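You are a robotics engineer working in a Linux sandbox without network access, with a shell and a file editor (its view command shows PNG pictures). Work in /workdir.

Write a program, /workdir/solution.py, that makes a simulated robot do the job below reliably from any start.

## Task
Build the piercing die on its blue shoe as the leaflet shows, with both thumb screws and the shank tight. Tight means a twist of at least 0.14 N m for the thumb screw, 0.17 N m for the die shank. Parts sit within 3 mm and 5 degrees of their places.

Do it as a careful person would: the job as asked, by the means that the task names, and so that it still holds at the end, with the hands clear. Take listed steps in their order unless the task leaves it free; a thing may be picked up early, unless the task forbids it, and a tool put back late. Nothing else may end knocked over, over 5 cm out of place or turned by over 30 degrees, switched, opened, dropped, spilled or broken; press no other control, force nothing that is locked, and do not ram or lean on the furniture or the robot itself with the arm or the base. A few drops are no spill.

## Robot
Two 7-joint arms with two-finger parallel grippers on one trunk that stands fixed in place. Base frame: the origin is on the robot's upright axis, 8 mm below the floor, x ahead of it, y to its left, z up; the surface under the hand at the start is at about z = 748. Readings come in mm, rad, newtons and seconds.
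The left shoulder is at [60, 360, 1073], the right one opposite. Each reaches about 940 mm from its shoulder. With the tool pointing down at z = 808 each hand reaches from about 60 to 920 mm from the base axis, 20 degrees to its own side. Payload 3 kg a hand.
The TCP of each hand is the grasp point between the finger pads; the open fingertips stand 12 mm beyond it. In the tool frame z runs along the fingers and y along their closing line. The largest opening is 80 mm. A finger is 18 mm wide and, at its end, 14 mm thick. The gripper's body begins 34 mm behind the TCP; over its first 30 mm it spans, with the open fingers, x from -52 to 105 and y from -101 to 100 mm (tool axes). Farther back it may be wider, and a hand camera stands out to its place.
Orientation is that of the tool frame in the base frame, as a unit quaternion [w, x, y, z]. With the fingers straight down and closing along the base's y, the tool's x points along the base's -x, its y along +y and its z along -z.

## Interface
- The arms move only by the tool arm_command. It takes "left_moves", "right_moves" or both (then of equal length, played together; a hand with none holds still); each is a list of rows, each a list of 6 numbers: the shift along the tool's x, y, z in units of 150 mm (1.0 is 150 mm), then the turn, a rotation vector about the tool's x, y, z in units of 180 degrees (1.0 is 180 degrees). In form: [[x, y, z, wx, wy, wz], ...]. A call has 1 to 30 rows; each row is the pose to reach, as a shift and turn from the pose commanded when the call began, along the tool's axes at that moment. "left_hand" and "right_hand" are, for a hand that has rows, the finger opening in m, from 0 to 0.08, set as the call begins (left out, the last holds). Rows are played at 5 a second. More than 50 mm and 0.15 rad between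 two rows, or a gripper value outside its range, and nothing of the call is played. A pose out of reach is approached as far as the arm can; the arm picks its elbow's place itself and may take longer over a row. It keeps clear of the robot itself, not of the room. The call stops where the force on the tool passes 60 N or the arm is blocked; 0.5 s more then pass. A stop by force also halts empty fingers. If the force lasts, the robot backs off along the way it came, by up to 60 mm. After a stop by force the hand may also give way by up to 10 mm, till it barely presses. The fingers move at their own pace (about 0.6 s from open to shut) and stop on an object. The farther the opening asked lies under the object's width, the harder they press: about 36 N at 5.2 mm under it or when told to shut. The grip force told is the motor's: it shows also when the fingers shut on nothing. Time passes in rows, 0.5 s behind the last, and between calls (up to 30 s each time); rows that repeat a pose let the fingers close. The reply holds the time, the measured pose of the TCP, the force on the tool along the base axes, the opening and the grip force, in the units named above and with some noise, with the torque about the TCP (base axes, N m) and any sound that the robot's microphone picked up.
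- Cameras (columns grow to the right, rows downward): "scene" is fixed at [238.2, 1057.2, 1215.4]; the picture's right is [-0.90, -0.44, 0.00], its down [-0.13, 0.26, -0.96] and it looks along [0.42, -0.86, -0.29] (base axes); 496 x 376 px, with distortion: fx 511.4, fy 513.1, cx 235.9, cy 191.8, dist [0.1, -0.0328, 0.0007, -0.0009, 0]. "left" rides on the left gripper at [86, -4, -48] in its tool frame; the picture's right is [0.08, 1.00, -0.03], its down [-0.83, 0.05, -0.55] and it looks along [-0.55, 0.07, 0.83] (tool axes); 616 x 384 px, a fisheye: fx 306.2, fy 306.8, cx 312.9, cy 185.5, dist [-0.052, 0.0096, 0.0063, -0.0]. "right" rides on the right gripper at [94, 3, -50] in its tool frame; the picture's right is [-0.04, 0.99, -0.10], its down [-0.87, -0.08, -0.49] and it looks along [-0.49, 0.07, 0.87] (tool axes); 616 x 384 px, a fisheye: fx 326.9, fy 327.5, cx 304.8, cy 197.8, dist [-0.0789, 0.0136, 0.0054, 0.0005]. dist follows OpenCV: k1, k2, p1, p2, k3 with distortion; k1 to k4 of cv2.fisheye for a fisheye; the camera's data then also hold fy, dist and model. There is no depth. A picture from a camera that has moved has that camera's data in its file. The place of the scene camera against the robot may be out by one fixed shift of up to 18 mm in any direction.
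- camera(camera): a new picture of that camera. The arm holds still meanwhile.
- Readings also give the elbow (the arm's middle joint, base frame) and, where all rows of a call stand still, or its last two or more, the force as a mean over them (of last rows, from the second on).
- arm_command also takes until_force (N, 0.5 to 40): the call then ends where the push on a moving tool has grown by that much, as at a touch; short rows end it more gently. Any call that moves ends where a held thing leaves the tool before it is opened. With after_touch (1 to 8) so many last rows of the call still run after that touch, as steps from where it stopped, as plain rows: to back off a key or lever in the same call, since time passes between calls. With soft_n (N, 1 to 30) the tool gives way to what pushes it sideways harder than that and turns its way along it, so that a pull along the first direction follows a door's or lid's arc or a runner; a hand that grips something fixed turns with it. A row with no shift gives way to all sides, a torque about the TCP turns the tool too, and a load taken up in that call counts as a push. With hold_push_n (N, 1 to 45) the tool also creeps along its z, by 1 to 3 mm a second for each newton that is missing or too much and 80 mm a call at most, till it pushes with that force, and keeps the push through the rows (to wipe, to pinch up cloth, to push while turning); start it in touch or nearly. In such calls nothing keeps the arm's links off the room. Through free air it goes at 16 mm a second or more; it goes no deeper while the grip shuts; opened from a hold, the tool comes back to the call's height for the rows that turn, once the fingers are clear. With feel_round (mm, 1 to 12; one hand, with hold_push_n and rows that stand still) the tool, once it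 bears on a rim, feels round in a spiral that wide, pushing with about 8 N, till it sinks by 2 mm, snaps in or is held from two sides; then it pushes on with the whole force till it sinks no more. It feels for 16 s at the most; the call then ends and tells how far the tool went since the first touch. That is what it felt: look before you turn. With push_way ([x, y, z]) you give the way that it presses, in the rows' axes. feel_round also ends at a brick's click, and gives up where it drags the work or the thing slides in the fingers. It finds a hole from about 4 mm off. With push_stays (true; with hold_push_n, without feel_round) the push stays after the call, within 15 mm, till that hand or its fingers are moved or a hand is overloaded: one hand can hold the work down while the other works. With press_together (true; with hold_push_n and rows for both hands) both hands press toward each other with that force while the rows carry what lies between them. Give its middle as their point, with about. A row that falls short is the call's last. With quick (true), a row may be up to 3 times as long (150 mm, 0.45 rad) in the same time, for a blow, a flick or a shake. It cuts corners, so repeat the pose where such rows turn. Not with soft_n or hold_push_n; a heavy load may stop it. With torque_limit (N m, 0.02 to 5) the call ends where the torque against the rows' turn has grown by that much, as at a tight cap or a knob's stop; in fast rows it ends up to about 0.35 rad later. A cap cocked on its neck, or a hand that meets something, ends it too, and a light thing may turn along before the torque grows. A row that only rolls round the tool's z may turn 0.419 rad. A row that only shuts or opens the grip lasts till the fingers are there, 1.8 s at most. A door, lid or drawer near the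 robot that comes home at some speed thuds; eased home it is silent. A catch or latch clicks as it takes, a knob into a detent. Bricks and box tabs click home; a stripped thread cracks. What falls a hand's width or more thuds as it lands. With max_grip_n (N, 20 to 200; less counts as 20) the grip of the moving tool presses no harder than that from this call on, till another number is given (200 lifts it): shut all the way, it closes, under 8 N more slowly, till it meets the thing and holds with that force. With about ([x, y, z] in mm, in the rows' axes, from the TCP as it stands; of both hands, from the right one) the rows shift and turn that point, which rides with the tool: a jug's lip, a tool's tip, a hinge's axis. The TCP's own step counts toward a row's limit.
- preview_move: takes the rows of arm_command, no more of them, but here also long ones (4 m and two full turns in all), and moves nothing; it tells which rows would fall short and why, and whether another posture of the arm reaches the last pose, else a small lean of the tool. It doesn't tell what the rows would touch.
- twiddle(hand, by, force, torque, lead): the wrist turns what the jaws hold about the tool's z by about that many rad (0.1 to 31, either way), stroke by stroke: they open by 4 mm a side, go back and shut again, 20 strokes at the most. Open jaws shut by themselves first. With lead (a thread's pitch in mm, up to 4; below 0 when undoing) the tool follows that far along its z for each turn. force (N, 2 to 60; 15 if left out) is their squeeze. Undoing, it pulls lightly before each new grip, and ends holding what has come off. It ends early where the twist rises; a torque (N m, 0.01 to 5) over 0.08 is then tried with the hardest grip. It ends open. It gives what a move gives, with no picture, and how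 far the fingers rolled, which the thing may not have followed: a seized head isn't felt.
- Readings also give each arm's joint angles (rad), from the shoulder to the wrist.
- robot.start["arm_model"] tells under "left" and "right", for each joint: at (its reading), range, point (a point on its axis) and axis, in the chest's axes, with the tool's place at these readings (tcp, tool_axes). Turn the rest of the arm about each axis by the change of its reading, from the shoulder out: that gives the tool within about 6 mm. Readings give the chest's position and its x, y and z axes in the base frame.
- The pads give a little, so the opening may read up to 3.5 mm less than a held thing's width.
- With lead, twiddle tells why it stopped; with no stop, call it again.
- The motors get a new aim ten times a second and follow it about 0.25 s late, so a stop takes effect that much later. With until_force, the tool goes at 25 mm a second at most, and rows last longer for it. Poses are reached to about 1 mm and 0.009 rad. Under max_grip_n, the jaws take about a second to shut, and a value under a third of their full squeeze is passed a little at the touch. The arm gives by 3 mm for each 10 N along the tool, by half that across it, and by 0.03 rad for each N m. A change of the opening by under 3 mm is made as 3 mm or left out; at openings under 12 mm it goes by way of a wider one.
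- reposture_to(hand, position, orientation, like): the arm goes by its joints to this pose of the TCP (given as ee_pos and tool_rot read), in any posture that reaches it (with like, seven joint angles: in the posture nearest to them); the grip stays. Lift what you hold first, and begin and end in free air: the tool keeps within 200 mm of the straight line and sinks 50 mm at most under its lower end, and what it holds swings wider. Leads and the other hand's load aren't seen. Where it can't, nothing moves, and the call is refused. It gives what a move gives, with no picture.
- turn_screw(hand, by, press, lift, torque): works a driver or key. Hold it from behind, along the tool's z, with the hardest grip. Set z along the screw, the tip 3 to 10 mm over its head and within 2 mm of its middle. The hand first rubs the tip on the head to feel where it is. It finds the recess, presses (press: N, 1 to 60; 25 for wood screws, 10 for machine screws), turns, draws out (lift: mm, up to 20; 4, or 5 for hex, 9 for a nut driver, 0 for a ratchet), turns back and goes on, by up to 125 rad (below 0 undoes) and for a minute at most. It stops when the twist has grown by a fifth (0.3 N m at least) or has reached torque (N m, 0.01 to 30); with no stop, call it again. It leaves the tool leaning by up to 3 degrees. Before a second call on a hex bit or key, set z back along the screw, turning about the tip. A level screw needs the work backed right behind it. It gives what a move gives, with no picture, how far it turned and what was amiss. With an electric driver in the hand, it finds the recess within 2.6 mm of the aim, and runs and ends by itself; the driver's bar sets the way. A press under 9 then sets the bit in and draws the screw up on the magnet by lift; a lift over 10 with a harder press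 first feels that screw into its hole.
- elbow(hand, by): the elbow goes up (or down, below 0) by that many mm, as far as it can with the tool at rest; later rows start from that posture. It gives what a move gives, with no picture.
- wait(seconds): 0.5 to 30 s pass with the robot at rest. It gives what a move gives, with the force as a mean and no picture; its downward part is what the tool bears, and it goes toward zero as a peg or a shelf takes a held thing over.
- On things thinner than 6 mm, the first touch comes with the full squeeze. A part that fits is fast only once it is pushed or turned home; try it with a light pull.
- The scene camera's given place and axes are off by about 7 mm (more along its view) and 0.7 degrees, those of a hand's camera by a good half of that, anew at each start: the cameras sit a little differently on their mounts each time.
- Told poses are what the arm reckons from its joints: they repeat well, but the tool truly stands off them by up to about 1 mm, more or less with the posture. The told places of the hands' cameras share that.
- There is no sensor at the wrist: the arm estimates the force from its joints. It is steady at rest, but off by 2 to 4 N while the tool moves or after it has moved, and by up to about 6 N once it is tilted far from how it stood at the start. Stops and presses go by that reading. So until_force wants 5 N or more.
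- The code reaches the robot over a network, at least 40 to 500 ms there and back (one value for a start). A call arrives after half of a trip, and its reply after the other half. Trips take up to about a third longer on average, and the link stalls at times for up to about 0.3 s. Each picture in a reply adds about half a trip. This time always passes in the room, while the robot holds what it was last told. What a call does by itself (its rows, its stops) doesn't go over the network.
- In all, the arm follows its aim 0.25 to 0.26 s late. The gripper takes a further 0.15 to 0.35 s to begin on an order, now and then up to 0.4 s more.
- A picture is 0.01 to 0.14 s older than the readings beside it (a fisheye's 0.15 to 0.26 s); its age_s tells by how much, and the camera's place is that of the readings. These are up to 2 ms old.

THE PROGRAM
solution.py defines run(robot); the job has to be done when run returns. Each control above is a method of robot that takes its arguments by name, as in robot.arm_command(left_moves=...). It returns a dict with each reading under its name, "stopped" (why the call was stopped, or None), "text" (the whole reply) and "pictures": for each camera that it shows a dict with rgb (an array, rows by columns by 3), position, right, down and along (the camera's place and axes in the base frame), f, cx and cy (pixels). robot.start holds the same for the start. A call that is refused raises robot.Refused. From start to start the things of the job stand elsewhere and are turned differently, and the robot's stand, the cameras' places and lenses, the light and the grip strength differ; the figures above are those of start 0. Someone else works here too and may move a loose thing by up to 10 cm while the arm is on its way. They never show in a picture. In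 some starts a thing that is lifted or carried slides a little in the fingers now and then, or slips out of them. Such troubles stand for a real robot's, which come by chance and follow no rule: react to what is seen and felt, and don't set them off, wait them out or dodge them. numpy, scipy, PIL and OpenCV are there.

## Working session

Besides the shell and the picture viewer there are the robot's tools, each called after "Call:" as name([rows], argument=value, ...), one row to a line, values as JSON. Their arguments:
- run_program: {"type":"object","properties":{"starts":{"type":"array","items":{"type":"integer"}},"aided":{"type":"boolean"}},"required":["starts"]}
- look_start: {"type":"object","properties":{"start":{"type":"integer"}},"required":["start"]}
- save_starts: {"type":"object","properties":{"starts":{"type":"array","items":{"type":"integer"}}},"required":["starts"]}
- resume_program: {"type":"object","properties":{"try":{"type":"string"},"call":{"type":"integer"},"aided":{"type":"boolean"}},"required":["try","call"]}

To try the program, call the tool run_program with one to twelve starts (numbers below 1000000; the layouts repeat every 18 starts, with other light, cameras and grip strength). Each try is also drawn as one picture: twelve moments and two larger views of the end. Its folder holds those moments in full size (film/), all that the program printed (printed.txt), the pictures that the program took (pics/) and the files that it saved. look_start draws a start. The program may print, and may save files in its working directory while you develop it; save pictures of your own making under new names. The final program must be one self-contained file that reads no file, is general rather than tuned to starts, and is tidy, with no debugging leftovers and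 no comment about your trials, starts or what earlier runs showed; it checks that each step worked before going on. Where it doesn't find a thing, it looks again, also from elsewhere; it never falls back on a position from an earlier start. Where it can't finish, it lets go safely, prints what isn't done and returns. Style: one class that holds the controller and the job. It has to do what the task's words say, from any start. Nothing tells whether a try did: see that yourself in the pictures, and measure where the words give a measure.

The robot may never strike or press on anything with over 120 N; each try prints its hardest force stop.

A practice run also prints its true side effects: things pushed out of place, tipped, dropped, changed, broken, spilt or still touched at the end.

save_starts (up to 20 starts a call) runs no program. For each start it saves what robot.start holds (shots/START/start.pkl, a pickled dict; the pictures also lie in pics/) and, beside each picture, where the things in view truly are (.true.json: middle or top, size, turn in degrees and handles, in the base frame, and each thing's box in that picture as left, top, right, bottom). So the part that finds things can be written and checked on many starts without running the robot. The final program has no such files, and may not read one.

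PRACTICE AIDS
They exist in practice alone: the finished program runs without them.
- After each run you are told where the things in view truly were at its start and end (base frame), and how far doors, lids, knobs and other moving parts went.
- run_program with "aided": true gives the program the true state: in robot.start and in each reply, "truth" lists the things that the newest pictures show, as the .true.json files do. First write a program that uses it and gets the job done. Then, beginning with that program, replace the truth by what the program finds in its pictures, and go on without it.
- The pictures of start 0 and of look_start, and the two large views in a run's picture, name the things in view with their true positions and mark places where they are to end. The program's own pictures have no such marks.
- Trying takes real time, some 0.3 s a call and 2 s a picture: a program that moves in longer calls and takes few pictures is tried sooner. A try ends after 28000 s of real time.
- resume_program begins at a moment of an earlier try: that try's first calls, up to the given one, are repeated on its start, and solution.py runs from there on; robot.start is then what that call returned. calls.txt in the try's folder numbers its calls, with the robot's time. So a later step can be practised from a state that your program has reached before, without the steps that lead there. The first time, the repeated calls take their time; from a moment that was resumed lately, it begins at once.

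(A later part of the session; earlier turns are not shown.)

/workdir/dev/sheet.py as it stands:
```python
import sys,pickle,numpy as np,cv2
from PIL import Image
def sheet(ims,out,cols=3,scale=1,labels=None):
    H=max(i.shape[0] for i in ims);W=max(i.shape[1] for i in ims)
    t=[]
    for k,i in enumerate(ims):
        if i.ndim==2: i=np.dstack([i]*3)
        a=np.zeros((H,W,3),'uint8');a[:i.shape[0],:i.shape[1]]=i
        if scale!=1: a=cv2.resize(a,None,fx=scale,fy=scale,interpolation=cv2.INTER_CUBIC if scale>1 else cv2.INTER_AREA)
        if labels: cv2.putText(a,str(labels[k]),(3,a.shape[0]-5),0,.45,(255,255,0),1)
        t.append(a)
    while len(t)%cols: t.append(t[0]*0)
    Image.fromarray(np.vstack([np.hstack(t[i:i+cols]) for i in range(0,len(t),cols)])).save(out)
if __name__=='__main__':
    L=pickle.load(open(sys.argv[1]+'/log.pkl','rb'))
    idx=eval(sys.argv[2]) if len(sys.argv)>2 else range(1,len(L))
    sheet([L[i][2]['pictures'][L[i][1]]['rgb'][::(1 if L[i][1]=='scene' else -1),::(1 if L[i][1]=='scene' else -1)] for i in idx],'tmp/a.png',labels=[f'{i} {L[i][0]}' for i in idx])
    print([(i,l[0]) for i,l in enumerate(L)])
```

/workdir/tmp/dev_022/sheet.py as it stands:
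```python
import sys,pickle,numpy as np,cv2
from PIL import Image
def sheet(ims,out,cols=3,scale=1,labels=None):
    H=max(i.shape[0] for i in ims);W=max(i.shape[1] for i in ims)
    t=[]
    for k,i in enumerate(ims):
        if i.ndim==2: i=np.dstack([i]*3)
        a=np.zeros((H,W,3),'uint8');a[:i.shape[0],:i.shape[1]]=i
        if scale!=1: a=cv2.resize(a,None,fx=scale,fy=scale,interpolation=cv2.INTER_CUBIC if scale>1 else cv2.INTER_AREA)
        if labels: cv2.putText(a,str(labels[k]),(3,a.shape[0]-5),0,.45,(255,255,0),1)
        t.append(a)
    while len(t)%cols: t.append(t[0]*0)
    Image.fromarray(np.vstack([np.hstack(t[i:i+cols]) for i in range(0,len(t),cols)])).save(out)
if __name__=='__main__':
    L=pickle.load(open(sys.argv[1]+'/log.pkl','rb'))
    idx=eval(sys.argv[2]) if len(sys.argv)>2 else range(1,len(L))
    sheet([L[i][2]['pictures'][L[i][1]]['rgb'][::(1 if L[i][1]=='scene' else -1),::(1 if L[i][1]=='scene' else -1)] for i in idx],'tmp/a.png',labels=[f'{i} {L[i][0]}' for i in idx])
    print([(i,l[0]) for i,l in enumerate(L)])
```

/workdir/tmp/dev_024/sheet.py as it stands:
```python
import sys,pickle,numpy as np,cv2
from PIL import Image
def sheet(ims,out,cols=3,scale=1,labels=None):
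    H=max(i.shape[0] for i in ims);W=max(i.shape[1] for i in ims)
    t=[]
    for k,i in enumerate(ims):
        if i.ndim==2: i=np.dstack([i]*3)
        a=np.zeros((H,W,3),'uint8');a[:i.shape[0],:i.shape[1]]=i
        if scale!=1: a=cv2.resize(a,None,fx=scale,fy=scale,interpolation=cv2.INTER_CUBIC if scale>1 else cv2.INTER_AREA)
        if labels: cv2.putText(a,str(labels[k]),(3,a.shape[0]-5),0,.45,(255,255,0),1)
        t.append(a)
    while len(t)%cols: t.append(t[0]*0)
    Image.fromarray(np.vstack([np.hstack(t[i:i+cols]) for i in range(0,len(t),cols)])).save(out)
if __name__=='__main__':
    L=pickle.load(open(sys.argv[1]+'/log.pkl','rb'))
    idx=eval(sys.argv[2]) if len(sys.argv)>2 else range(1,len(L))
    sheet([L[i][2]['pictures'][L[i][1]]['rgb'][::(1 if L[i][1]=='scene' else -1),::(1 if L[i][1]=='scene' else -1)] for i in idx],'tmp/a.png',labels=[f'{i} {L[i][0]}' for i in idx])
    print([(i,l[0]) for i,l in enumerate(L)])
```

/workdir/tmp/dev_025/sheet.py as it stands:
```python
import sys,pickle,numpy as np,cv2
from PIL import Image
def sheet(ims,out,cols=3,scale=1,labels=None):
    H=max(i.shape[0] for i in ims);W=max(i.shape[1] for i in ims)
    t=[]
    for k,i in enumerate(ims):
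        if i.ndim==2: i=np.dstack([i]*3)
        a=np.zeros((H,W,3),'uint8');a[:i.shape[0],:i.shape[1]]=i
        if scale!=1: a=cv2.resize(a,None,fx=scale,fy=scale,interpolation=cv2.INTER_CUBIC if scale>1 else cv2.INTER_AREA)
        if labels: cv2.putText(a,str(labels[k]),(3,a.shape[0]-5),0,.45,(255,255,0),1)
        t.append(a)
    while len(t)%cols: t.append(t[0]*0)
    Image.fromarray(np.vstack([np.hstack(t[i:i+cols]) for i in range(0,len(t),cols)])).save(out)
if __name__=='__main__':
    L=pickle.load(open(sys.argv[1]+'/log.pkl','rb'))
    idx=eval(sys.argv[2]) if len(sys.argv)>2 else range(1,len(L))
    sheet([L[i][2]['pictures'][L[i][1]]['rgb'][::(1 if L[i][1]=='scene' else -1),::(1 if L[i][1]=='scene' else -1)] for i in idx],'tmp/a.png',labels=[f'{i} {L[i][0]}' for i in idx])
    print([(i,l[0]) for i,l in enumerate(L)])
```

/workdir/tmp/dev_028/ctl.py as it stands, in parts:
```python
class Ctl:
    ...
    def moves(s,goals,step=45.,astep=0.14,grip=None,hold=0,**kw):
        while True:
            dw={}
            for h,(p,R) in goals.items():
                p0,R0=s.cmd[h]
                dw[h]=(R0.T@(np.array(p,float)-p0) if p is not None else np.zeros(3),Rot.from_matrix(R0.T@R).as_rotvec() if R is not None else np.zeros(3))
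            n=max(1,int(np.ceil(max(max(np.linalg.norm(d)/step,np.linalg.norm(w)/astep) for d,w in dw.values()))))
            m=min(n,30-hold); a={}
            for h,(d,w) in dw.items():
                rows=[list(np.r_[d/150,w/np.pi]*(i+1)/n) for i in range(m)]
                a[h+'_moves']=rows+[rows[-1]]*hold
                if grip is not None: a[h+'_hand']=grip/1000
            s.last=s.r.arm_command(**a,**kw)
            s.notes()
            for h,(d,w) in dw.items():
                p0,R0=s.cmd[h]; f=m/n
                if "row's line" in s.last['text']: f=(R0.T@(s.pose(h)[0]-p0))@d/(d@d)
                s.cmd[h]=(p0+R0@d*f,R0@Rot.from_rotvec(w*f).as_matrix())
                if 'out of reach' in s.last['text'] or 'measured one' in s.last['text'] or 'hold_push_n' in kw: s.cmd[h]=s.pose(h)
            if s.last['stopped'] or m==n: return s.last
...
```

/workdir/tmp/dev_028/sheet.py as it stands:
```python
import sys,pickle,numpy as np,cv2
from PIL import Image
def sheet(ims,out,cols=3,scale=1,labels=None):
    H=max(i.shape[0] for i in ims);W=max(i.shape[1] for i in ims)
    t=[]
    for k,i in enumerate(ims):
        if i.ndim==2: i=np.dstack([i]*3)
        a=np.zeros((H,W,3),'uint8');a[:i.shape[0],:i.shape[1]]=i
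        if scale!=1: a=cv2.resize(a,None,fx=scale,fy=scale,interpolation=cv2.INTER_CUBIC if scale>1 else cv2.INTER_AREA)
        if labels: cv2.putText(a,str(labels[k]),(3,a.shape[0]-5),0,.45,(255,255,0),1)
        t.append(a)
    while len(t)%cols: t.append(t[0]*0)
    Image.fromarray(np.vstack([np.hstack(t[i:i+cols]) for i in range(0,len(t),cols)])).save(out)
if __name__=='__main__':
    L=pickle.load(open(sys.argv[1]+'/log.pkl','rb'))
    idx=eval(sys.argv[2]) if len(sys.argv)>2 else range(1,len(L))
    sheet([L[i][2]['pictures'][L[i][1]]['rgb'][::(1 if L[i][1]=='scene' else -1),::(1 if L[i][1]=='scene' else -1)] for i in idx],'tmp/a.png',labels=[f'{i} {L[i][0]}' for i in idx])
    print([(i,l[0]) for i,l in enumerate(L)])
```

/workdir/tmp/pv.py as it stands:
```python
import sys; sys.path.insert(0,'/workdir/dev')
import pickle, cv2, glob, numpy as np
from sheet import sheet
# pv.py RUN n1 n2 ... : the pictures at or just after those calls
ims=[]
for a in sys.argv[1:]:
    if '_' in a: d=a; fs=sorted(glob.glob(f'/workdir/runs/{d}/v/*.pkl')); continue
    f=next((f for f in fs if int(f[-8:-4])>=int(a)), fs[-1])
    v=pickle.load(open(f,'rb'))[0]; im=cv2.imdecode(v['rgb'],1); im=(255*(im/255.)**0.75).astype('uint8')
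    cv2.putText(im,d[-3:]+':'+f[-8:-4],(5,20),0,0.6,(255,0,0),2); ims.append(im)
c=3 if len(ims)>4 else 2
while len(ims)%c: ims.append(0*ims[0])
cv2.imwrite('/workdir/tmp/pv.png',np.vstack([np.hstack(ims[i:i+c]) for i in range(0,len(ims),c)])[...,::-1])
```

View /workdir/runs/029_start1016/film.png

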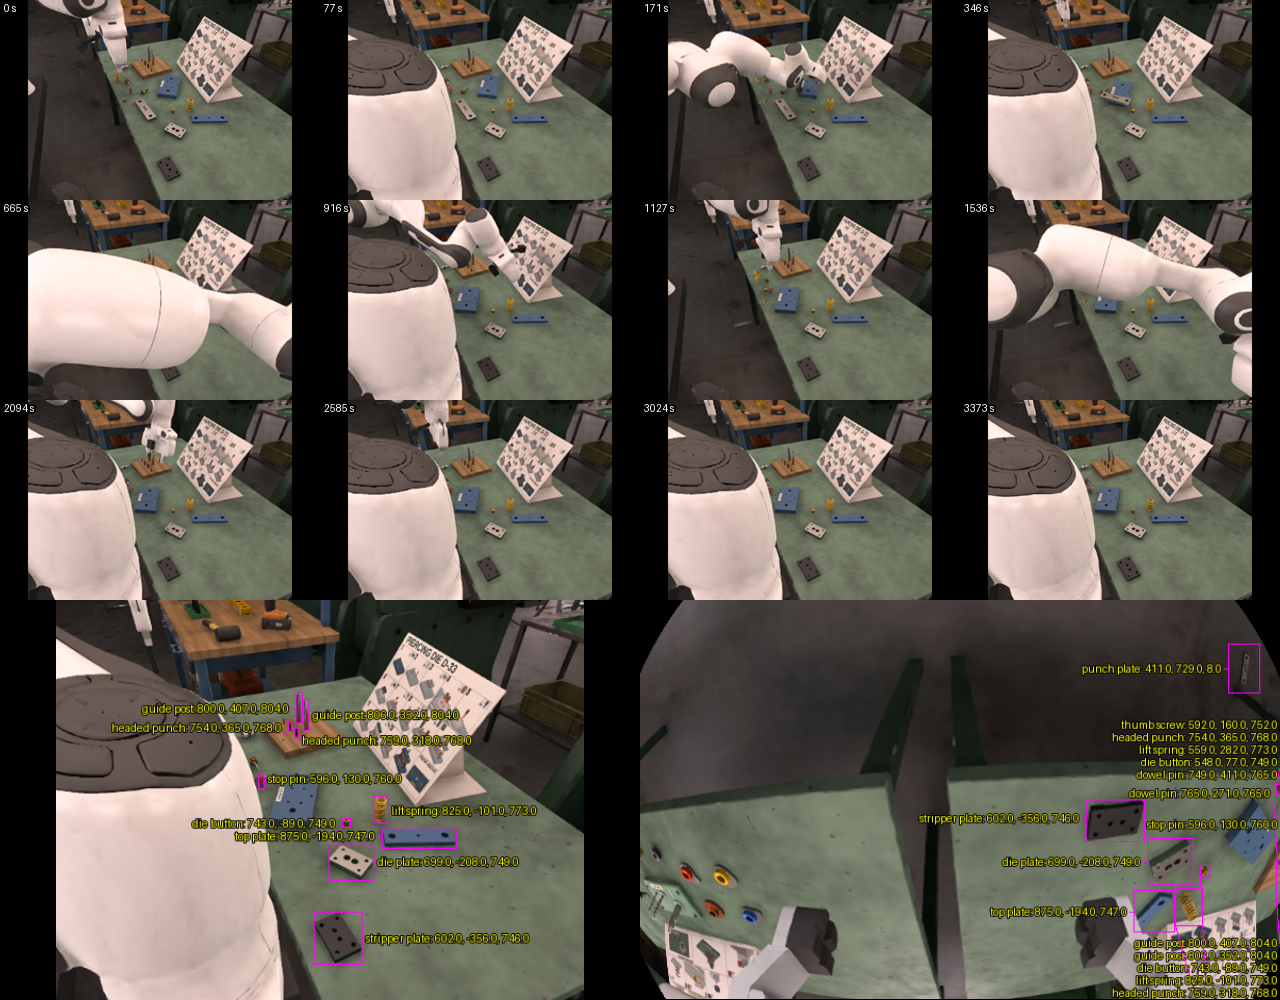

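```bash
cd /workdir && awk '$1>=97 && $1<=122' runs/029_start1016/trace.txt | grep -v "preview" | cut -c1-200 | sed "s/arm_command //; s/_moves//"; python tmp/pv.py 029_start1016 99 111 115 119 122 136 139 150 170
```

```text
98 {'left': 11} t188.9 [622.8, -28.3, 794.1] F[1.6, 1.7, -0.3] M[-0.26, 0.07, -0.09] gap 80.1 0.0 q7 -0.606 
99 camera {'camera': 'left'}  taken
100 {'left': 1, 'left_hand': 0.05387752572671492} t190.7 [622.8, -28.3, 794.2] F[1.5, 1.6, 0.0] M[-0.25, 0.07, -0.09] gap 53.9 0.1 q7 -0.606 
101 {'left': 4, 'until_force': 10} t192.6 [623.4, -27.2, 770.4] F[2.2, 0.4, -0.6] M[-0.04, 0.08, 0.02] gap 53.9 0.0 q7 -0.6 
102 {'left': 4, 'until_force': 10} t194.2 [623.0, -27.3, 755.6] F[3.1, 1.3, 0.0] M[-0.26, 0.17, 0.12] gap 53.9 0.0 q7 -0.597 
103 {'left': 1, 'left_hand': 0.0} t196.5 [623.9, -27.1, 756.9] F[3.7, -1.6, -1.5] M[-0.15, 0.07, 0.11] gap 43.8 66.2 q7 -0.6 stopped in row 1 (left hand): the force on the tool passe
104 {'left': 6} t198.5 [622.9, -26.9, 790.2] F[1.8, -0.2, -7.8] M[-0.05, 0.04, 0.0] gap 43.8 66.0 q7 -0.606 
106 {'left': 14} t202.3 [589.2, -177.5, 777.6] F[2.1, 2.2, -8.8] M[-0.31, 0.15, 0.01] gap 43.8 65.4 q7 -0.574 
107 {'left': 15, 'until_force': 7} t205.3 [589.5, -176.9, 755.8] F[0.8, 1.5, -8.3] M[-0.25, -0.01, -0.02] gap 43.8 65.8 q7 -0.585 stopped in row 11 (left hand): the force on the tool
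108 {'left': 1, 'left_hand': 0.05187752572671492} t206.8 [589.6, -177.2, 755.6] F[1.0, 2.2, -3.0] M[-0.27, 0.21, -0.13] gap 51.7 0.0 q7 -0.588 
109 {'left': 4} t208.3 [589.5, -177.1, 792.9] F[0.8, -0.1, -7.5] M[-0.08, -0.12, 0.05] gap 51.7 0.0 q7 -0.585 
110 {'left': 1, 'left_hand': 0.08} t210.2 [589.4, -177.4, 790.8] F[1.2, 0.8, -8.3] M[-0.16, -0.14, 0.1] gap 79.9 0.0 q7 -0.583 
112 {'left': 16} t214.5 [789.8, 82.4, 849.9] F[1.7, 1.8, -7.4] M[-0.16, 0.01, 0.08] gap 79.9 0.0 q7 -0.408 
113 camera {'camera': 'left'}  taken
115 {'left': 9} t217.8 [774.3, 10.5, 885.7] F[1.7, 0.3, -2.1] M[-0.11, 0.01, 0.02] gap 79.9 0.1 q7 0.326 
116 camera {'camera': 'left'}  taken
118 {'left': 7} t221.1 [756.2, 81.2, 994.5] F[2.0, 0.4, -1.5] M[-0.18, 0.09, 0.05] gap 79.9 0.1 q7 0.258 
119 camera {'camera': 'left'}  taken
121 {'left': 14} t225.3 [802.9, 153.0, 994.6] F[1.0, 1.7, -2.4] M[-0.29, 0.02, 0.06] gap 79.9 0.1 q7 -1.19 
122 camera {'camera': 'left'}  taken
```

View /workdir/tmp/pv.png

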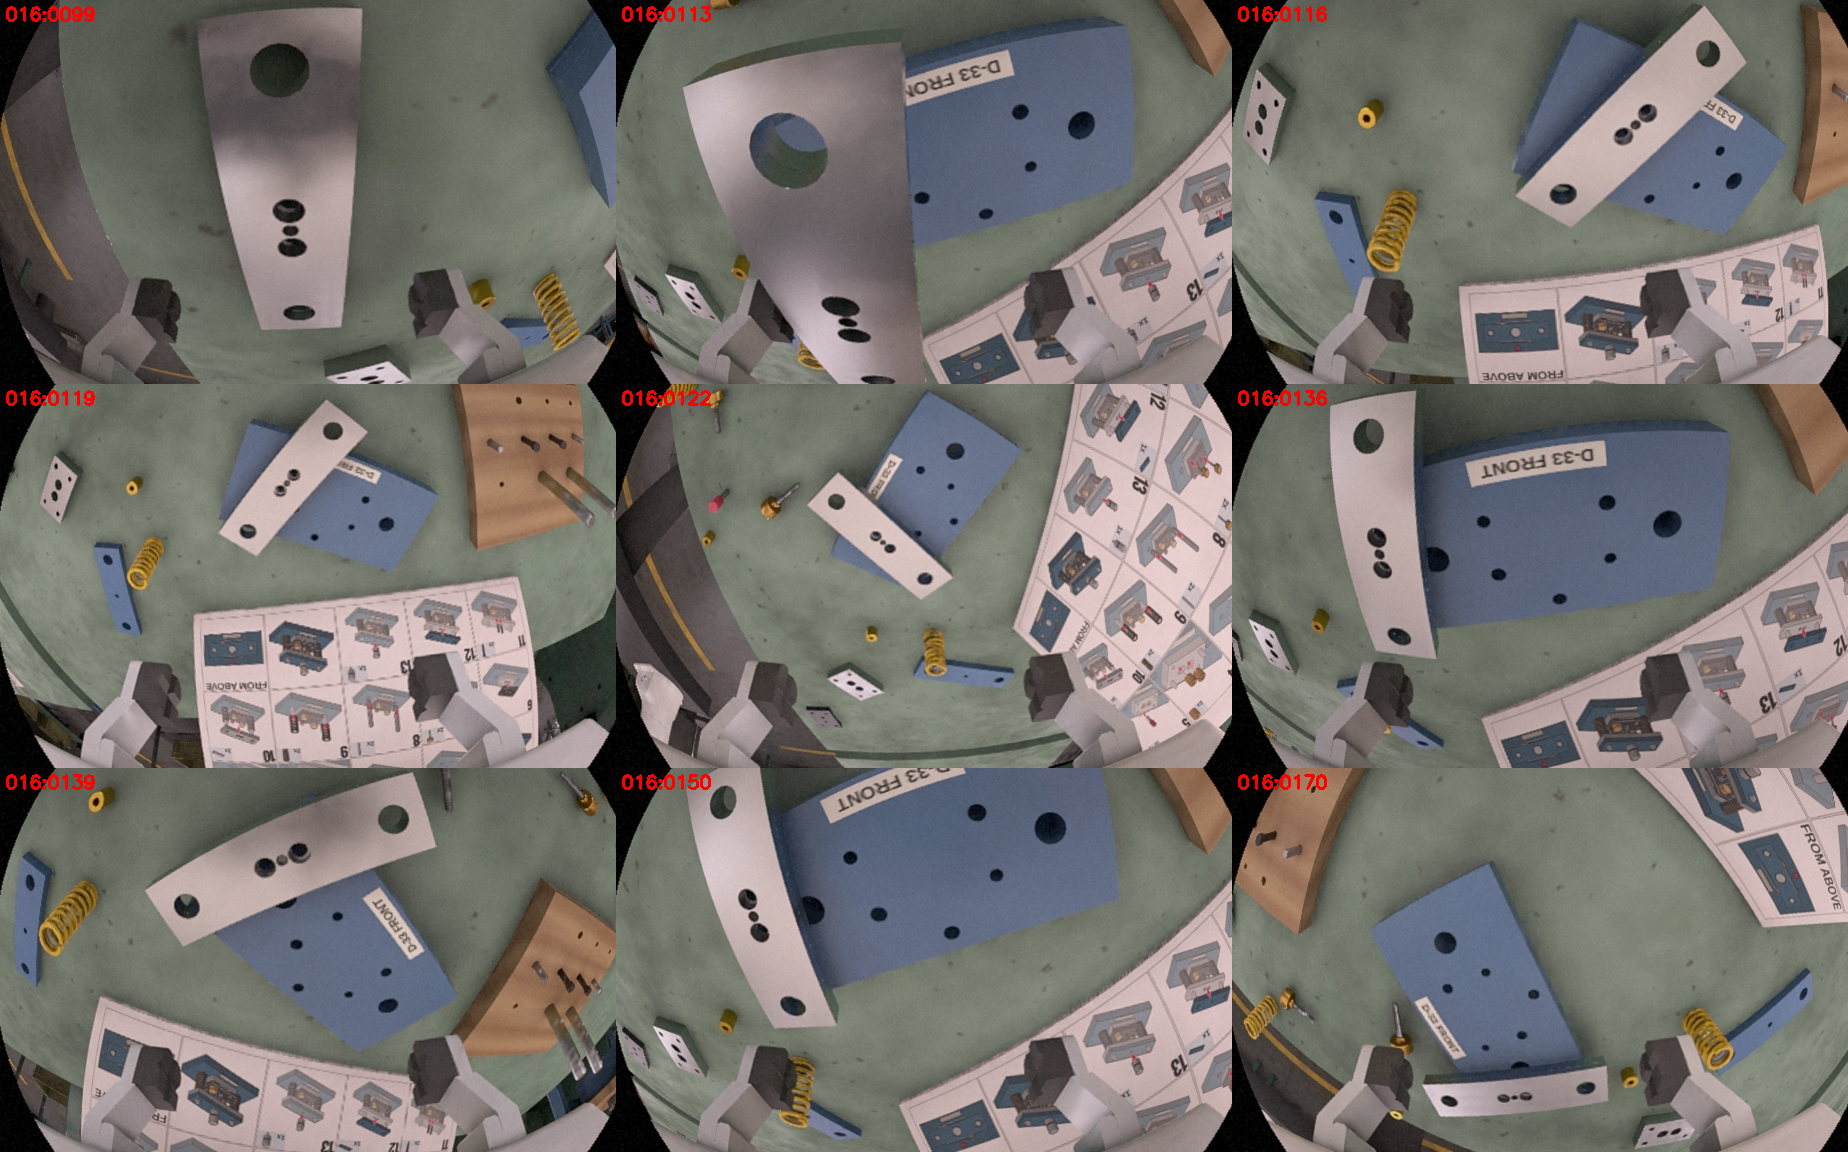

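```bash
cd /workdir; ls dev; wc -l dev/p*.py; cat final.sh; cat dev/p7_grip.py
```

```text
base.py
ctl.py
debug.py
lib.py
p1_geometry.py
p2_vision.py
p3_fit.py
p4_arm.py
p5_look.py
p6_survey.py
p7_grip.py
p8_room.py
p9_job.py
sheet.py
t_close.py
t_job.py
t_plumb.py
t_post.py
t_slip.py
t_survey.py
t_tw.py
   186 dev/p1_geometry.py
   245 dev/p2_vision.py
   278 dev/p3_fit.py
   359 dev/p4_arm.py
    82 dev/p5_look.py
   295 dev/p6_survey.py
   161 dev/p7_grip.py
   257 dev/p8_room.py
   322 dev/p9_job.py
  2185 total
#!/bin/sh
cd /workdir && { cat dev/p[1-9]*.py | grep -v -E '^\s*self\.(note|checkpoint)\(|^        old = slab.pose$'; printf '\n\ndef run(robot):\n    DieBuilder(robot).run()\n'; } > solution.py
python -m py_compile solution.py && wc -l solution.py

    # ------------------------------------------------------------------------ choosing a grip

    def fingertip_height(self, tools, gap):
        corners = lattice((-9, 9), (-gap / 2 - 14, gap / 2 + 14), (-7, FINGERTIP))
        return tools[..., 2, 3] + (tools[..., 2, :3] @ corners.T).min(-1)

    def is_handy(self, kind, tools, gap, floor):
        """Whether the fingers close about level, point down steeply enough and stay off a floor."""
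        return ((np.abs(tools[..., 2, 1]) < (0.1 if SHAPES[kind].round else 0.6)) & (tools[..., 2, 2] < -0.58)
                & (self.fingertip_height(tools, gap) > floor + 1))

    def plan(self, part, start, goal, hands=HANDS, without=(), also=()):
        """The best hand and grip that serve both ends of a move; each end has a pose and a floor."""
        obstacles = self.obstacles([part, *without], also)
        lying = max(abs(end.pose[2, 2]) for end in (start, goal)) < 0.5
        for grips in (square_grips, skew_grips)[:1 + lying]:
            plans = [self.plan_with(hand, part.kind, family, (start, goal), obstacles)
                     for hand, family in product(hands, grips(part.kind, self.scale))]
            if any(plans):
                return min(filter(None, plans), key=lambda plan: plan.cost)
        return None

    def plan_with(self, hand, kind, family, ends, obstacles):
        def best_of(group):
            """The few best grips of a group that are handy at both ends, by end and turn of the part."""
            tools = np.stack([end.pose @ turns @ group[0][:, None] for end in ends], 1)
            handy = self.is_handy(kind, tools, family.width, np.array([[end.floor] for end in ends]))
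            best = np.flatnonzero(handy.any(2).all(1))[:GRIPS_PER_SLANT]
            return tools[best], handy[best], group[1][best]

        def with_room(end, i):
            poses = tools[i, end]
            return self.cheapest(strains[i, end], lambda j: self.crowding(hand, poses[j], bodies[end], obstacles))

        turns = symmetries(kind)
        bodies = hand_points(family.opening), hand_points(family.width + RELEASE_OPENING)
        tools, handy, costs = map(np.concatenate, zip(*map(best_of, family.groups)))
        strains = np.where(handy, self.strain(hand, tools), np.inf)
        least = strains.min(2).sum(1)
        i, cost = self.cheapest(costs + least, lambda i: with_room(0, i)[1] + with_room(1, i)[1] - least[i])
        if i is None:
            return None
        pick, place = (tools[i, end, with_room(end, i)[0]] for end in (0, 1))
        return Record(hand=hand, width=family.width, opening=family.opening, pick=pick, place=place, cost=cost)

    # ------------------------------------------------------------------------ picking

    def landmarks(self, thing):
        """Points of a thing that a picture of it should show."""
        points = placed(thing.pose, np.vstack(solids(thing.kind, self.scale)))[::3]
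        return points[points[:, 2] > points[:, 2].max() - 30]

    def stereo(self, hand, points, heights=(100, 125, 155, 190), **wishes):
        first = self.look(hand, points, heights=heights, **wishes)
        return [first, self.look(hand, points, heights=heights, beside=first, **wishes)]

    def inspect(self, hand, part, like=None):
        """Measures a loose part from close by; it is taken for lost where it is not seen."""
        views = self.stereo(hand, self.landmarks(part), like=like)
        expected, least = part.pose, 0.45
        if not self.is_sunk(part):
            part.pose = None
            here = Record(area=around(expected[:3, 3], 130), floor=part.floor, ground=part.ground, thing=None)
            self.find_parts(views, [here], [part])
        if part.pose is None:
            part.pose, least = expected, 0.65
        if SHAPES[part.kind].plain and part.pose[:3, 2] @ expected[:3, 2] < -0.5:
            part.pose = tilted(part.kind, part.pose, self.scale, (np.pi, 0, 0))
        self.confirm(part, views, (3, 1.5, 0.7, 0.4), least)
        return views

    def is_sunk(self, part):
        """Whether a part stands in a hole."""
        return placed(part.pose, np.vstack(solids(part.kind, self.scale)))[:, 2].min() < part.floor - 5

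    def in_rack(self, part):
        return part.pose[2, 2] > 0.99 and self.is_sunk(part)

    def confirm(self, part, views, windows, least=0.45):
        views = self.bare(views, self.landmarks(part)[:, 2].max(), part.ground, [part])
        result = self.fit_resting(views, part.kind, part.pose, part.floor - 1, windows)
        self.note('confirm', part.kind, result.support, np.array(result.supports), result.pose[:3, 3], result.pose[:3, 3] - part.pose[:3, 3])
        part.pose = result.pose
        if result.support < least or result.supports[-1] < 0.35:
            part.last, part.pose = part.pose[:3, 3], None
            raise Failure(f'the {part.kind} is no longer where it was')

    def pick(self, part, goal, plan):
        """Takes a part with a grip that suits its goal and lifts it clear."""
        hand = plan.hand
        views = self.inspect(hand, part, plan.pick)
        plan = self.plan(part, part, goal, [hand])
        if plan is None:
            raise Failure(f'no grip serves the {part.kind} as it lies')
        width = part.width = plan.width
        part.grip = np.linalg.inv(plan.pick) @ part.pose
        self.note('plan', part.kind, hand, plan.cost, part.grip[:3, 3], plan.pick[:3, 2], plan.place[:3, 2])
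        rise = self.landmarks(part)[:, 2].max() - self.fingertip_height(plan.pick, width)
        self.reach(hand, shifted(plan.pick, (rise + 25) * UP))
        self.confirm(part, views + [self.picture(hand)], (1.5, 0.7, 0.4))
        self.set_gap(hand, plan.opening)
        for height, tolerance in ((rise + 3, 1), (0, 0.6)):
            self.settle(hand, part.grip[:3, 3], part.pose[:3, 3] + height * UP, tolerance)
            if placed(self.tool(hand), part.grip[:3, 3])[2] > part.pose[2, 3] + height + 1.5:
                raise Failure(f'the fingers met something over the {part.kind}')
        part.grip[[0, 2], 3] = (np.linalg.inv(self.tool(hand)) @ part.pose)[[0, 2], 3]
        self.set_gap(hand, 0)
        self.note('grip', self.gap(hand), width, part.grip[:3, 3], self.force(hand))
        if not width - 4 < self.gap(hand) < plan.opening - PICK_OPENING + 1:
            self.set_gap(hand, plan.opening)
            raise Failure(f'the fingers did not get the {part.kind}')
        self.held[hand] = part
        self.shift(hand, 35 * UP, step=8)

    def release(self, hand):
        part, self.held[hand] = self.held[hand], None
        self.set_gap(hand, max(part.width, self.gap(hand)) + RELEASE_OPENING)
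        self.withdraw(hand)

    def withdraw(self, hand):
        """Rises until there is room for the open hand; an empty hand then opens."""
        body, obstacles = np.vstack([hand_points(40), hand_points(80), self.load_points(hand)]), self.obstacles()
        rises = (rise for rise in range(40, 160, 10)
                 if self.clearance(hand, shifted(self.tool(hand), rise * UP), body, obstacles) > 14)
        self.shift(hand, (self.tool(hand)[2, 3] + next(rises, 160) - self.aim[hand][2, 3]) * UP, step=15)
        if self.held[hand] is None:
            self.set_gap(hand, 80)

    def place_pose(self, hand, goal):
        """The best pose of the tool that puts the held part at a goal."""
        part = self.held[hand]
        tools = goal.pose @ symmetries(part.kind) @ np.linalg.inv(part.grip)
        gap = part.width + RELEASE_OPENING
        handy = self.is_handy(part.kind, tools, gap, goal.floor - 1.5)
        return self.choose_pose([hand], tools, gap, np.where(handy, 0, np.inf))[1]

    def carry_over(self, hand, goal, height):
        for _ in range(4):
            if self.travel(hand, shifted(self.place_pose(hand, goal), height * UP)):
                return
        raise Failure(f'the {hand} arm does not get the {self.held[hand].kind} to its place')

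    def measure_grip(self, hand, view):
        """Corrects how the held part sits in the fingers, by the least slide that explains a picture."""
        part = self.held[hand]
        view = Record(**{**vars(view), 'free': np.ones_like(view.free)})

        def fitted(down, turn, freedom):
            pose = shifted(view.tool @ frame(rotation([0, turn, 0])) @ part.grip, -down * UP)
            spread = np.array([2 * freedom, 0.4, 2 * freedom, 0.003, 0.06 * freedom, 0.005, 0])
            result = fit([view], part.kind, pose, self.scale, view.tool, spread, (1.5, 0.7, 0.4))
            result.merit = result.support - 0.015 * abs(down) - 0.6 * abs(turn)
            return result

        expected = fitted(0, 0, 0.15)
        slid = max((fitted(down, turn, 1) for down, turn in product((0, 3, 6, -3), (0, 0.1, -0.1, 0.2, -0.2))),
                   key=lambda result: result.merit)
        self.note('in hand', part.kind, expected.support, slid.support, (np.linalg.inv(view.tool) @ slid.pose)[:3, 3] - part.grip[:3, 3], np.degrees(rotvec(view.tool[:3, :3].T @ slid.pose[:3, :3] @ part.grip[:3, :3].T))[1])
        if slid.merit > max(expected.support + 0.25, 0.55):
            part.grip = np.linalg.inv(view.tool) @ slid.pose
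```

```bash
cd /workdir; cat dev/p8_room.py
```

```text
    # ------------------------------------------------------------------------ making room

    def free_spots(self, part, keep_clear=(), tilts=None):
        """Places on the bench that have room for a part: the two handiest for each way it can rest."""
        shape, here, middle = SHAPES[part.kind], part.pose[:3, 3], self.shoe.pose[1, 3]
        across = span(min(here[1], middle - 400), max(here[1], middle + 420), 15)
        grid = lattice(span(440, 830, 15), across, [self.level])
        obstacles = self.obstacles([part], keep_clear)
        to_tall = plan_distance(grid, obstacles[obstacles[:, 6] > self.level + 45]).min(1)
        strains = {hand: np.minimum(self.strain(hand, frame(DOWN, grid)), 3) for hand in HANDS}
        handy = strains[self.nearer_hand(here)] + norm(grid - here) / 400 - ramp(to_tall, 40, 140)
        spots, body = [], np.vstack(solids(part.kind, self.scale))[::3]
        if not shape.round:
            body = np.vstack([body, np.unique(body * (1, 0, 0), axis=0)])
        for tilt in tilts or steady_tilts(part.kind):
            for yaw in np.radians(range(0, 360, 45) if tilt else [0] if shape.round else range(0, 180, 45)):
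                room = np.min([np.minimum(plan_distance(grid + point, obstacles).min(1), self.inland(grid + point) - 15)
                               for point in placed(resting_pose(part.kind, tilt, self.scale, 0, 0, 0, yaw), body)], 0)
                costs = np.where(room > 12, handy + 2 * (1 - ramp(room, 12, 50)), np.inf)
                for i in {costs.argmin(), (costs + sum(strains.values())).argmin()} if room.max() > 12 else ():
                    pose = resting_pose(part.kind, tilt, self.scale, *grid[i], yaw)
                    spots.append(Record(pose=pose, floor=self.level))
        return spots

    def stopover(self, part, goal, keep_clear=()):
        """The best place to put a part down on its way to a goal, with the plan that takes it there."""
        best = None
        for spot in self.free_spots(part, keep_clear):
            there = self.plan(part, part, spot)
            onward = there and self.plan(part, spot, goal or spot)
            if onward and (best is None or there.cost + onward.cost < best.cost):
                best = Record(spot=spot, plan=there, cost=there.cost + onward.cost, onward=onward.cost)
        return best

    def set_down(self, hand, spot):
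        part = self.held[hand]
        self.carry_over(hand, spot, 25)
        if not self.lower(hand, 40):
            raise Failure(f'the {part.kind} does not come to rest on the bench')
        part.pose, part.floor, part.ground = spot.pose, self.level, []
        self.note('set down', part.kind, spot.pose[:3, 3], placed(self.tool(hand), part.grip[:3, 3]) - spot.pose[:3, 3])
        self.release(hand)

    def put_aside(self, hand):
        """Puts down what a hand holds, in any way that its grip allows."""
        part = self.held[hand]
        spots = self.free_spots(part) + self.free_spots(part, tilts=[0])
        for spot in spots + [Record(pose=spot.pose, floor=spot.floor - 10) for spot in spots]:
            with suppress(Failure):
                if self.held[hand] is not None:
                    self.set_down(hand, spot)
        if self.held[hand] is not None:
            raise Failure(f'there is no place to put the {part.kind} down')

    def relay(self, part, stopover):
        self.pick(part, stopover.spot, stopover.plan)
        self.set_down(stopover.plan.hand, stopover.spot)

    def locate(self, hand, slab):
        """Finds a slab on the bench anew, near where it was, keeping the hand above all that it carries."""
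        top = max(thing.pose[2, 3] for thing in self.joined(slab))
        for heights in ((150, 185, 220, 250), (250, 290)):
            if self.recognise(slab, self.stereo(hand, self.landmarks(slab), heights, above=top + 15)):
                return
        raise Failure(f'the {slab.kind} is not found')

    def recognise(self, slab, views):
        old = slab.pose
        for pose in self.likely_poses(slab, views):
            self.carry_along(slab, pose)
            if self.measure_slab(slab, views, (7, 4, 2, 1, 0.5)):
                self.note('located', slab.kind, slab.pose[:3, 3] - old[:3, 3], np.degrees(wrap(heading(slab.pose[:3, 0]) - heading(old[:3, 0]))))
                return True
        return False

    def joined(self, slab):
        """A slab and all that moves with it."""
        die = [self.shoe, *(seat.part for seat in self.seats if seat.part)]
        rack = [self.block, *(part for part in self.loose_parts() if part.pose is not None and self.in_rack(part))]
        return next(group for group in (die, rack, [slab]) if any(slab is thing for thing in group))

    def carry_along(self, slab, pose):
        motion = pose @ np.linalg.inv(slab.pose)
        for thing in self.joined(slab):
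            thing.pose, thing.missed = motion @ thing.pose, False

    def touch_pose(self, slab, hands=HANDS):
        """The hand, pose and opening with which the fingertips stand just over a slab's top."""
        length, width = SHAPES[slab.kind].size[:2] * self.scale
        gap = max(width - 40, 0)
        options = lattice(np.linspace(-0.5, 0.5, 5) * (length - width), np.radians(np.arange(0, 360, 10)),
                          np.radians(np.arange(-50, 51, 5)))
        rots = np.array([attitude(yaw, lean) for _, yaw, lean in options])
        tips = np.c_[-9 * np.sign(rots[:, 2, 0].round(6)), np.zeros(len(rots)), np.full(len(rots), FINGERTIP)]
        tools = frame(rots, placed(slab.pose, options * (1, 0, 0) + 8 * UP) - np.einsum('nij,nj->ni', rots, tips))
        return *self.choose_pose(hands, tools, gap, np.abs(options) @ (0.012, 0, 1.5)), gap

    def rub(self, slab, way):
        """Draws a slab along way, in its own axes, with the fingertips pressed on its top."""
        force, stroke = (39, 45) if slab is self.shoe else (16, 90)     # on the heavy shoe they may slip
        step = slab.pose[:3, :3] @ unit(way) * min(norm(way) + 5, stroke)
        hand, tool, gap = self.touch_pose(slab)
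        self.note('rub', hand, tool[:3, 3], tool[:3, 2], step)
        self.reach(hand, shifted(tool, 12 * UP))
        self.set_gap(hand, gap)
        if self.lower(hand, 25):
            self.bear_down(hand, force)
            self.shift(hand, step, step=3)
            self.note('rubbed', self.force(hand))
        self.withdraw(hand)
        self.blend_aim(hand)
        return hand, step

    def outline(self, slab):
        return placed(slab.pose, rim(*SHAPES[slab.kind].size[:2] * self.scale / 2, 15))

    def shove(self, slab, axis, way, turn):
        """Moves a slab about along way, in its own axes, and turns it a little, by pushing one of its sides."""
        half = SHAPES[slab.kind].size[:2] * self.scale / 2
        normal = np.sign(way[axis]) * np.eye(3)[axis]
        askew = np.clip(way * (normal == 0) / abs(way[axis]), -SHOVE_SKEW, SHOVE_SKEW)
        ahead, step = (slab.pose[:3, :3] @ v for v in (normal, min(abs(way[axis]) + 2, 70) * (normal + askew)))
        fixtures = [row for thing in (self.block, self.leaflet) for row in prisms(thing.kind, thing.pose, self.scale)]
        if plan_distance(self.outline(slab) + step, fixtures).min() < 6:
            raise Failure(f'the way of the {slab.kind} is barred')
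        if axis == 1 and abs(way[0]) > 15:      # what a push from the side has left is made up by steering
            turn = np.clip(wrap(heading(way) - heading(normal)), turn - 0.2, turn + 0.2)
        leans = np.radians(np.arange(-55, 46, 2.5))
        edge = placed(slab.pose, -(half[axis] + 2) * normal)
        contacts = edge - 7 * UP + 7 * np.outer(np.tan(np.minimum(leans, 0)), ahead)
        rots = np.array([attitude(heading(ahead), lean) for lean in leans])
        tools = frame(rots, contacts) @ frame(pos=(9, 0, -FINGERTIP))
        tools, gap = np.vstack([tools, tools @ frame(spin(np.pi))]), np.clip(2 * half[1 - axis] - 42, 0, 80)
        given_way = prisms(slab.kind, shifted(slab.pose, 10 * ahead), self.scale)
        hand, tool = self.choose_pose(HANDS, tools, gap, np.tile(np.abs(leans), 2), step, [slab], given_way)
        self.note('shove', hand, axis, way, tool[:3, 3], tool[:3, 2], tool[:3, 0])
        self.reach(hand, shifted(tool, 35 * UP - 5 * ahead))
        self.set_gap(hand, gap)
        if self.lower(hand, 35):
            self.unreached[hand].append(tool)
        else:
            end = frame(spin(np.clip(turn, -norm(step) / 400, norm(step) / 400)), edge + step) @ shifted(tool, -edge)
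            self.move(hand, shifted(tool, 2 * ahead), shifted(end, 2 * ahead), step=4, until_force=40)
            self.note('shoved', self.force(hand))
            self.shift(hand, -10 * ahead)
        self.withdraw(hand)
        return hand, step

    def drag(self, slab, target, tolerance, rubbing):
        """Slides a slab to a target pose: by its top while it follows straight, else by pushing its sides."""
        hand, expected = self.nearer_hand(slab.pose[:3, 3]), 0
        for _ in range(18):
            before = slab.pose[:3, 3]
            self.locate(hand, slab)
            left = np.linalg.inv(slab.pose) @ target
            way, turn = left[:3, 3] * (1, 1, 0), heading(left[:3, 0])
            rubbing = rubbing and norm(slab.pose[:3, 3] - before) >= 0.5 * expected and abs(turn) < 0.12
            needed = np.abs(way[:2]) > (8 + 0.1 * abs(way[1]), 8)
            ways = [partial(self.shove, slab, axis, way, turn) for axis in np.flatnonzero(needed)]
            ways.insert(0 if rubbing else len(ways), partial(self.rub, slab, way))
            for push in ways if norm(way) > tolerance else ():
                with suppress(Failure):
                    self.note('push', push.func.__name__, push.args[1:3])
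                    hand, step = push()
                    expected = norm(step)
                    break
            else:
                break
        self.note('SLID', slab.kind, way, np.degrees(turn))
        if norm(way) > tolerance + 22:
            raise Failure(f'the {slab.kind} does not slide to its place')

    def remoteness(self, points):
        """For each hand, a cost of working at points; it grows with the lean that they call for."""
        distance = np.array([norm(points[..., :2] - self.shoulder[hand][:2]) for hand in HANDS])
        return (np.maximum(distance - 755, 0) / 35) ** 2

    def slide(self, slab, shifts, costs, surcharge=lambda i: 0):
        """Slides a slab by the best one of some shifts, after clearing its way of loose parts."""
        outline = self.outline(slab)
        swept = [outline + share * shifts[:, None] for share in np.linspace(0.1, 1, 10)]

        def comes_near(thing, margin):
            rows = prisms(thing.kind, thing.pose, self.scale)[:4]
            nearest = np.min([plan_distance(stage, rows).min((1, 2)) for stage in swept], 0)
            return nearest < min(margin, plan_distance(outline, rows).min() - 3)

        costs = costs + norm(shifts) / 40 + 100 * (self.inland(swept[-1]).min(1) < min(30, self.inland(outline).min()))
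        fixtures = [thing for thing in (self.shoe, self.block, self.leaflet) if thing is not slab]
        costs += 100 * sum(comes_near(thing, 35) for thing in fixtures)
        crossed = [(part, comes_near(part, 18)) for part in self.loose_parts() if part is not slab]
        best, _ = self.cheapest(costs + 2.5 * sum(near for _, near in crossed), surcharge)
        if best is None:
            raise Failure(f'there is no way to slide the {slab.kind}')
        self.note('site', slab.kind, shifts[best], slab.pose[:3, 3] + shifts[best])
        lane = [row[:5] + (20, row[6]) for share in np.linspace(0, 1, 6)
                for row in prisms(slab.kind, shifted(slab.pose, share * shifts[best]), self.scale)]
        self.clear_away([part for part, near in crossed if near[best]], lane)
        if norm(shifts[best]) > 12:
            self.drag(slab, shifted(slab.pose, shifts[best]), 12, True)

    def clear_away(self, parts, area):
        for part in sorted(parts, key=lambda part: -part.pose[2, 3]):
            stopover = self.stopover(part, None, area)
            if stopover is None:
                self.free_up(part)
                raise Failure(f'the {part.kind} is still in the way')
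            self.relay(part, stopover)

    def free_up(self, part):
        """Makes room for gripping a part: a slab is slid, and the neighbours of a round part are put aside."""
        if not SHAPES[part.kind].round:
            shifts = lattice(np.arange(-260, 61, 20), np.arange(-200, 201, 20))

            def grip_cost(i):
                spot = Record(pose=shifted(part.pose, shifts[i]), floor=self.level)
                plan = self.plan(part, spot, spot)
                return plan.cost - 1 if plan else np.inf

            remote = self.remoteness(part.pose[:3, 3] + shifts).min(0)
            return self.slide(part, shifts, np.where(norm(shifts) > 25, remote, np.inf), grip_cost)
        others = [other for other in self.loose_parts() if other is not part]
        plan = self.plan(part, part, part, without=others)
        if plan is None:
            raise Failure(f'no hand gets at the {part.kind}')
        body = hand_points(plan.opening)
        self.clear_away([other for other in others if other.pose[2, 3] > part.pose[2, 3] and self.clearance(
            plan.hand, plan.pick, body, np.array(prisms(other.kind, other.pose, self.scale))) < 8],
                        [(*part.pose[:2, 3], 0, 0, 0, 170, self.level)])

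    def bring_shoe_near(self):
        """Slides the shoe to where the hands get each part to its seat with the least ado."""
        shifts = lattice(np.arange(-240, 41, 10), np.arange(-200, 201, 10))
        sideways, forward, _ = np.abs(shifts @ self.shoe.pose[:3, :3]).T
        costs = 4 * ramp(sideways - SHOVE_SKEW * forward, 15, 45)
        for part in self.loose_parts():
            places = [(*seat.place, 0) for seat in self.seats if seat.kind == part.kind]
            seats = placed(self.shoe.pose, np.array(places) * self.scale) + shifts[:, None]
            at_seats, at_part = self.remoteness(seats), self.remoteness(part.pose[:3, 3])
            at_part = np.where(at_part > 7, 100, at_part)[:, None] * (at_part > at_part.min())[:, None]
            direct = (at_seats.max(2) * (1 if SHAPES[part.kind].round else 3) + at_part).min(0)
            costs += np.minimum(direct, 15 if self.in_rack(part) else 4)
            costs += 100 * (at_seats.min(0).max(1) > 0.6) * (part.kind not in ('post', 'spring'))
            if part.kind == 'screw':
                for post in self.loose_parts('post'):
                    costs += 10 * (1 - ramp(norm((seats - post.pose[:3, 3])[..., :2]).min(1), 120, 140))
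        self.slide(self.shoe, shifts, costs)

    def fetch_from_behind(self):
        """Brings forward the parts that the arms would hardly get at once the die has grown."""
        def hampered(part):
            now, later = (self.plan(part, part, part, without=posts, also=rows) for rows in ((), die))
            return later is None or later.cost > max(now.cost + 0.1, 3.5)

        die, posts = prisms('top plate', shifted(self.shoe.pose, 115 * UP), self.scale), self.loose_parts('post')
        self.clear_away([part for part in self.loose_parts() if not self.in_rack(part) and hampered(part)], die)
```

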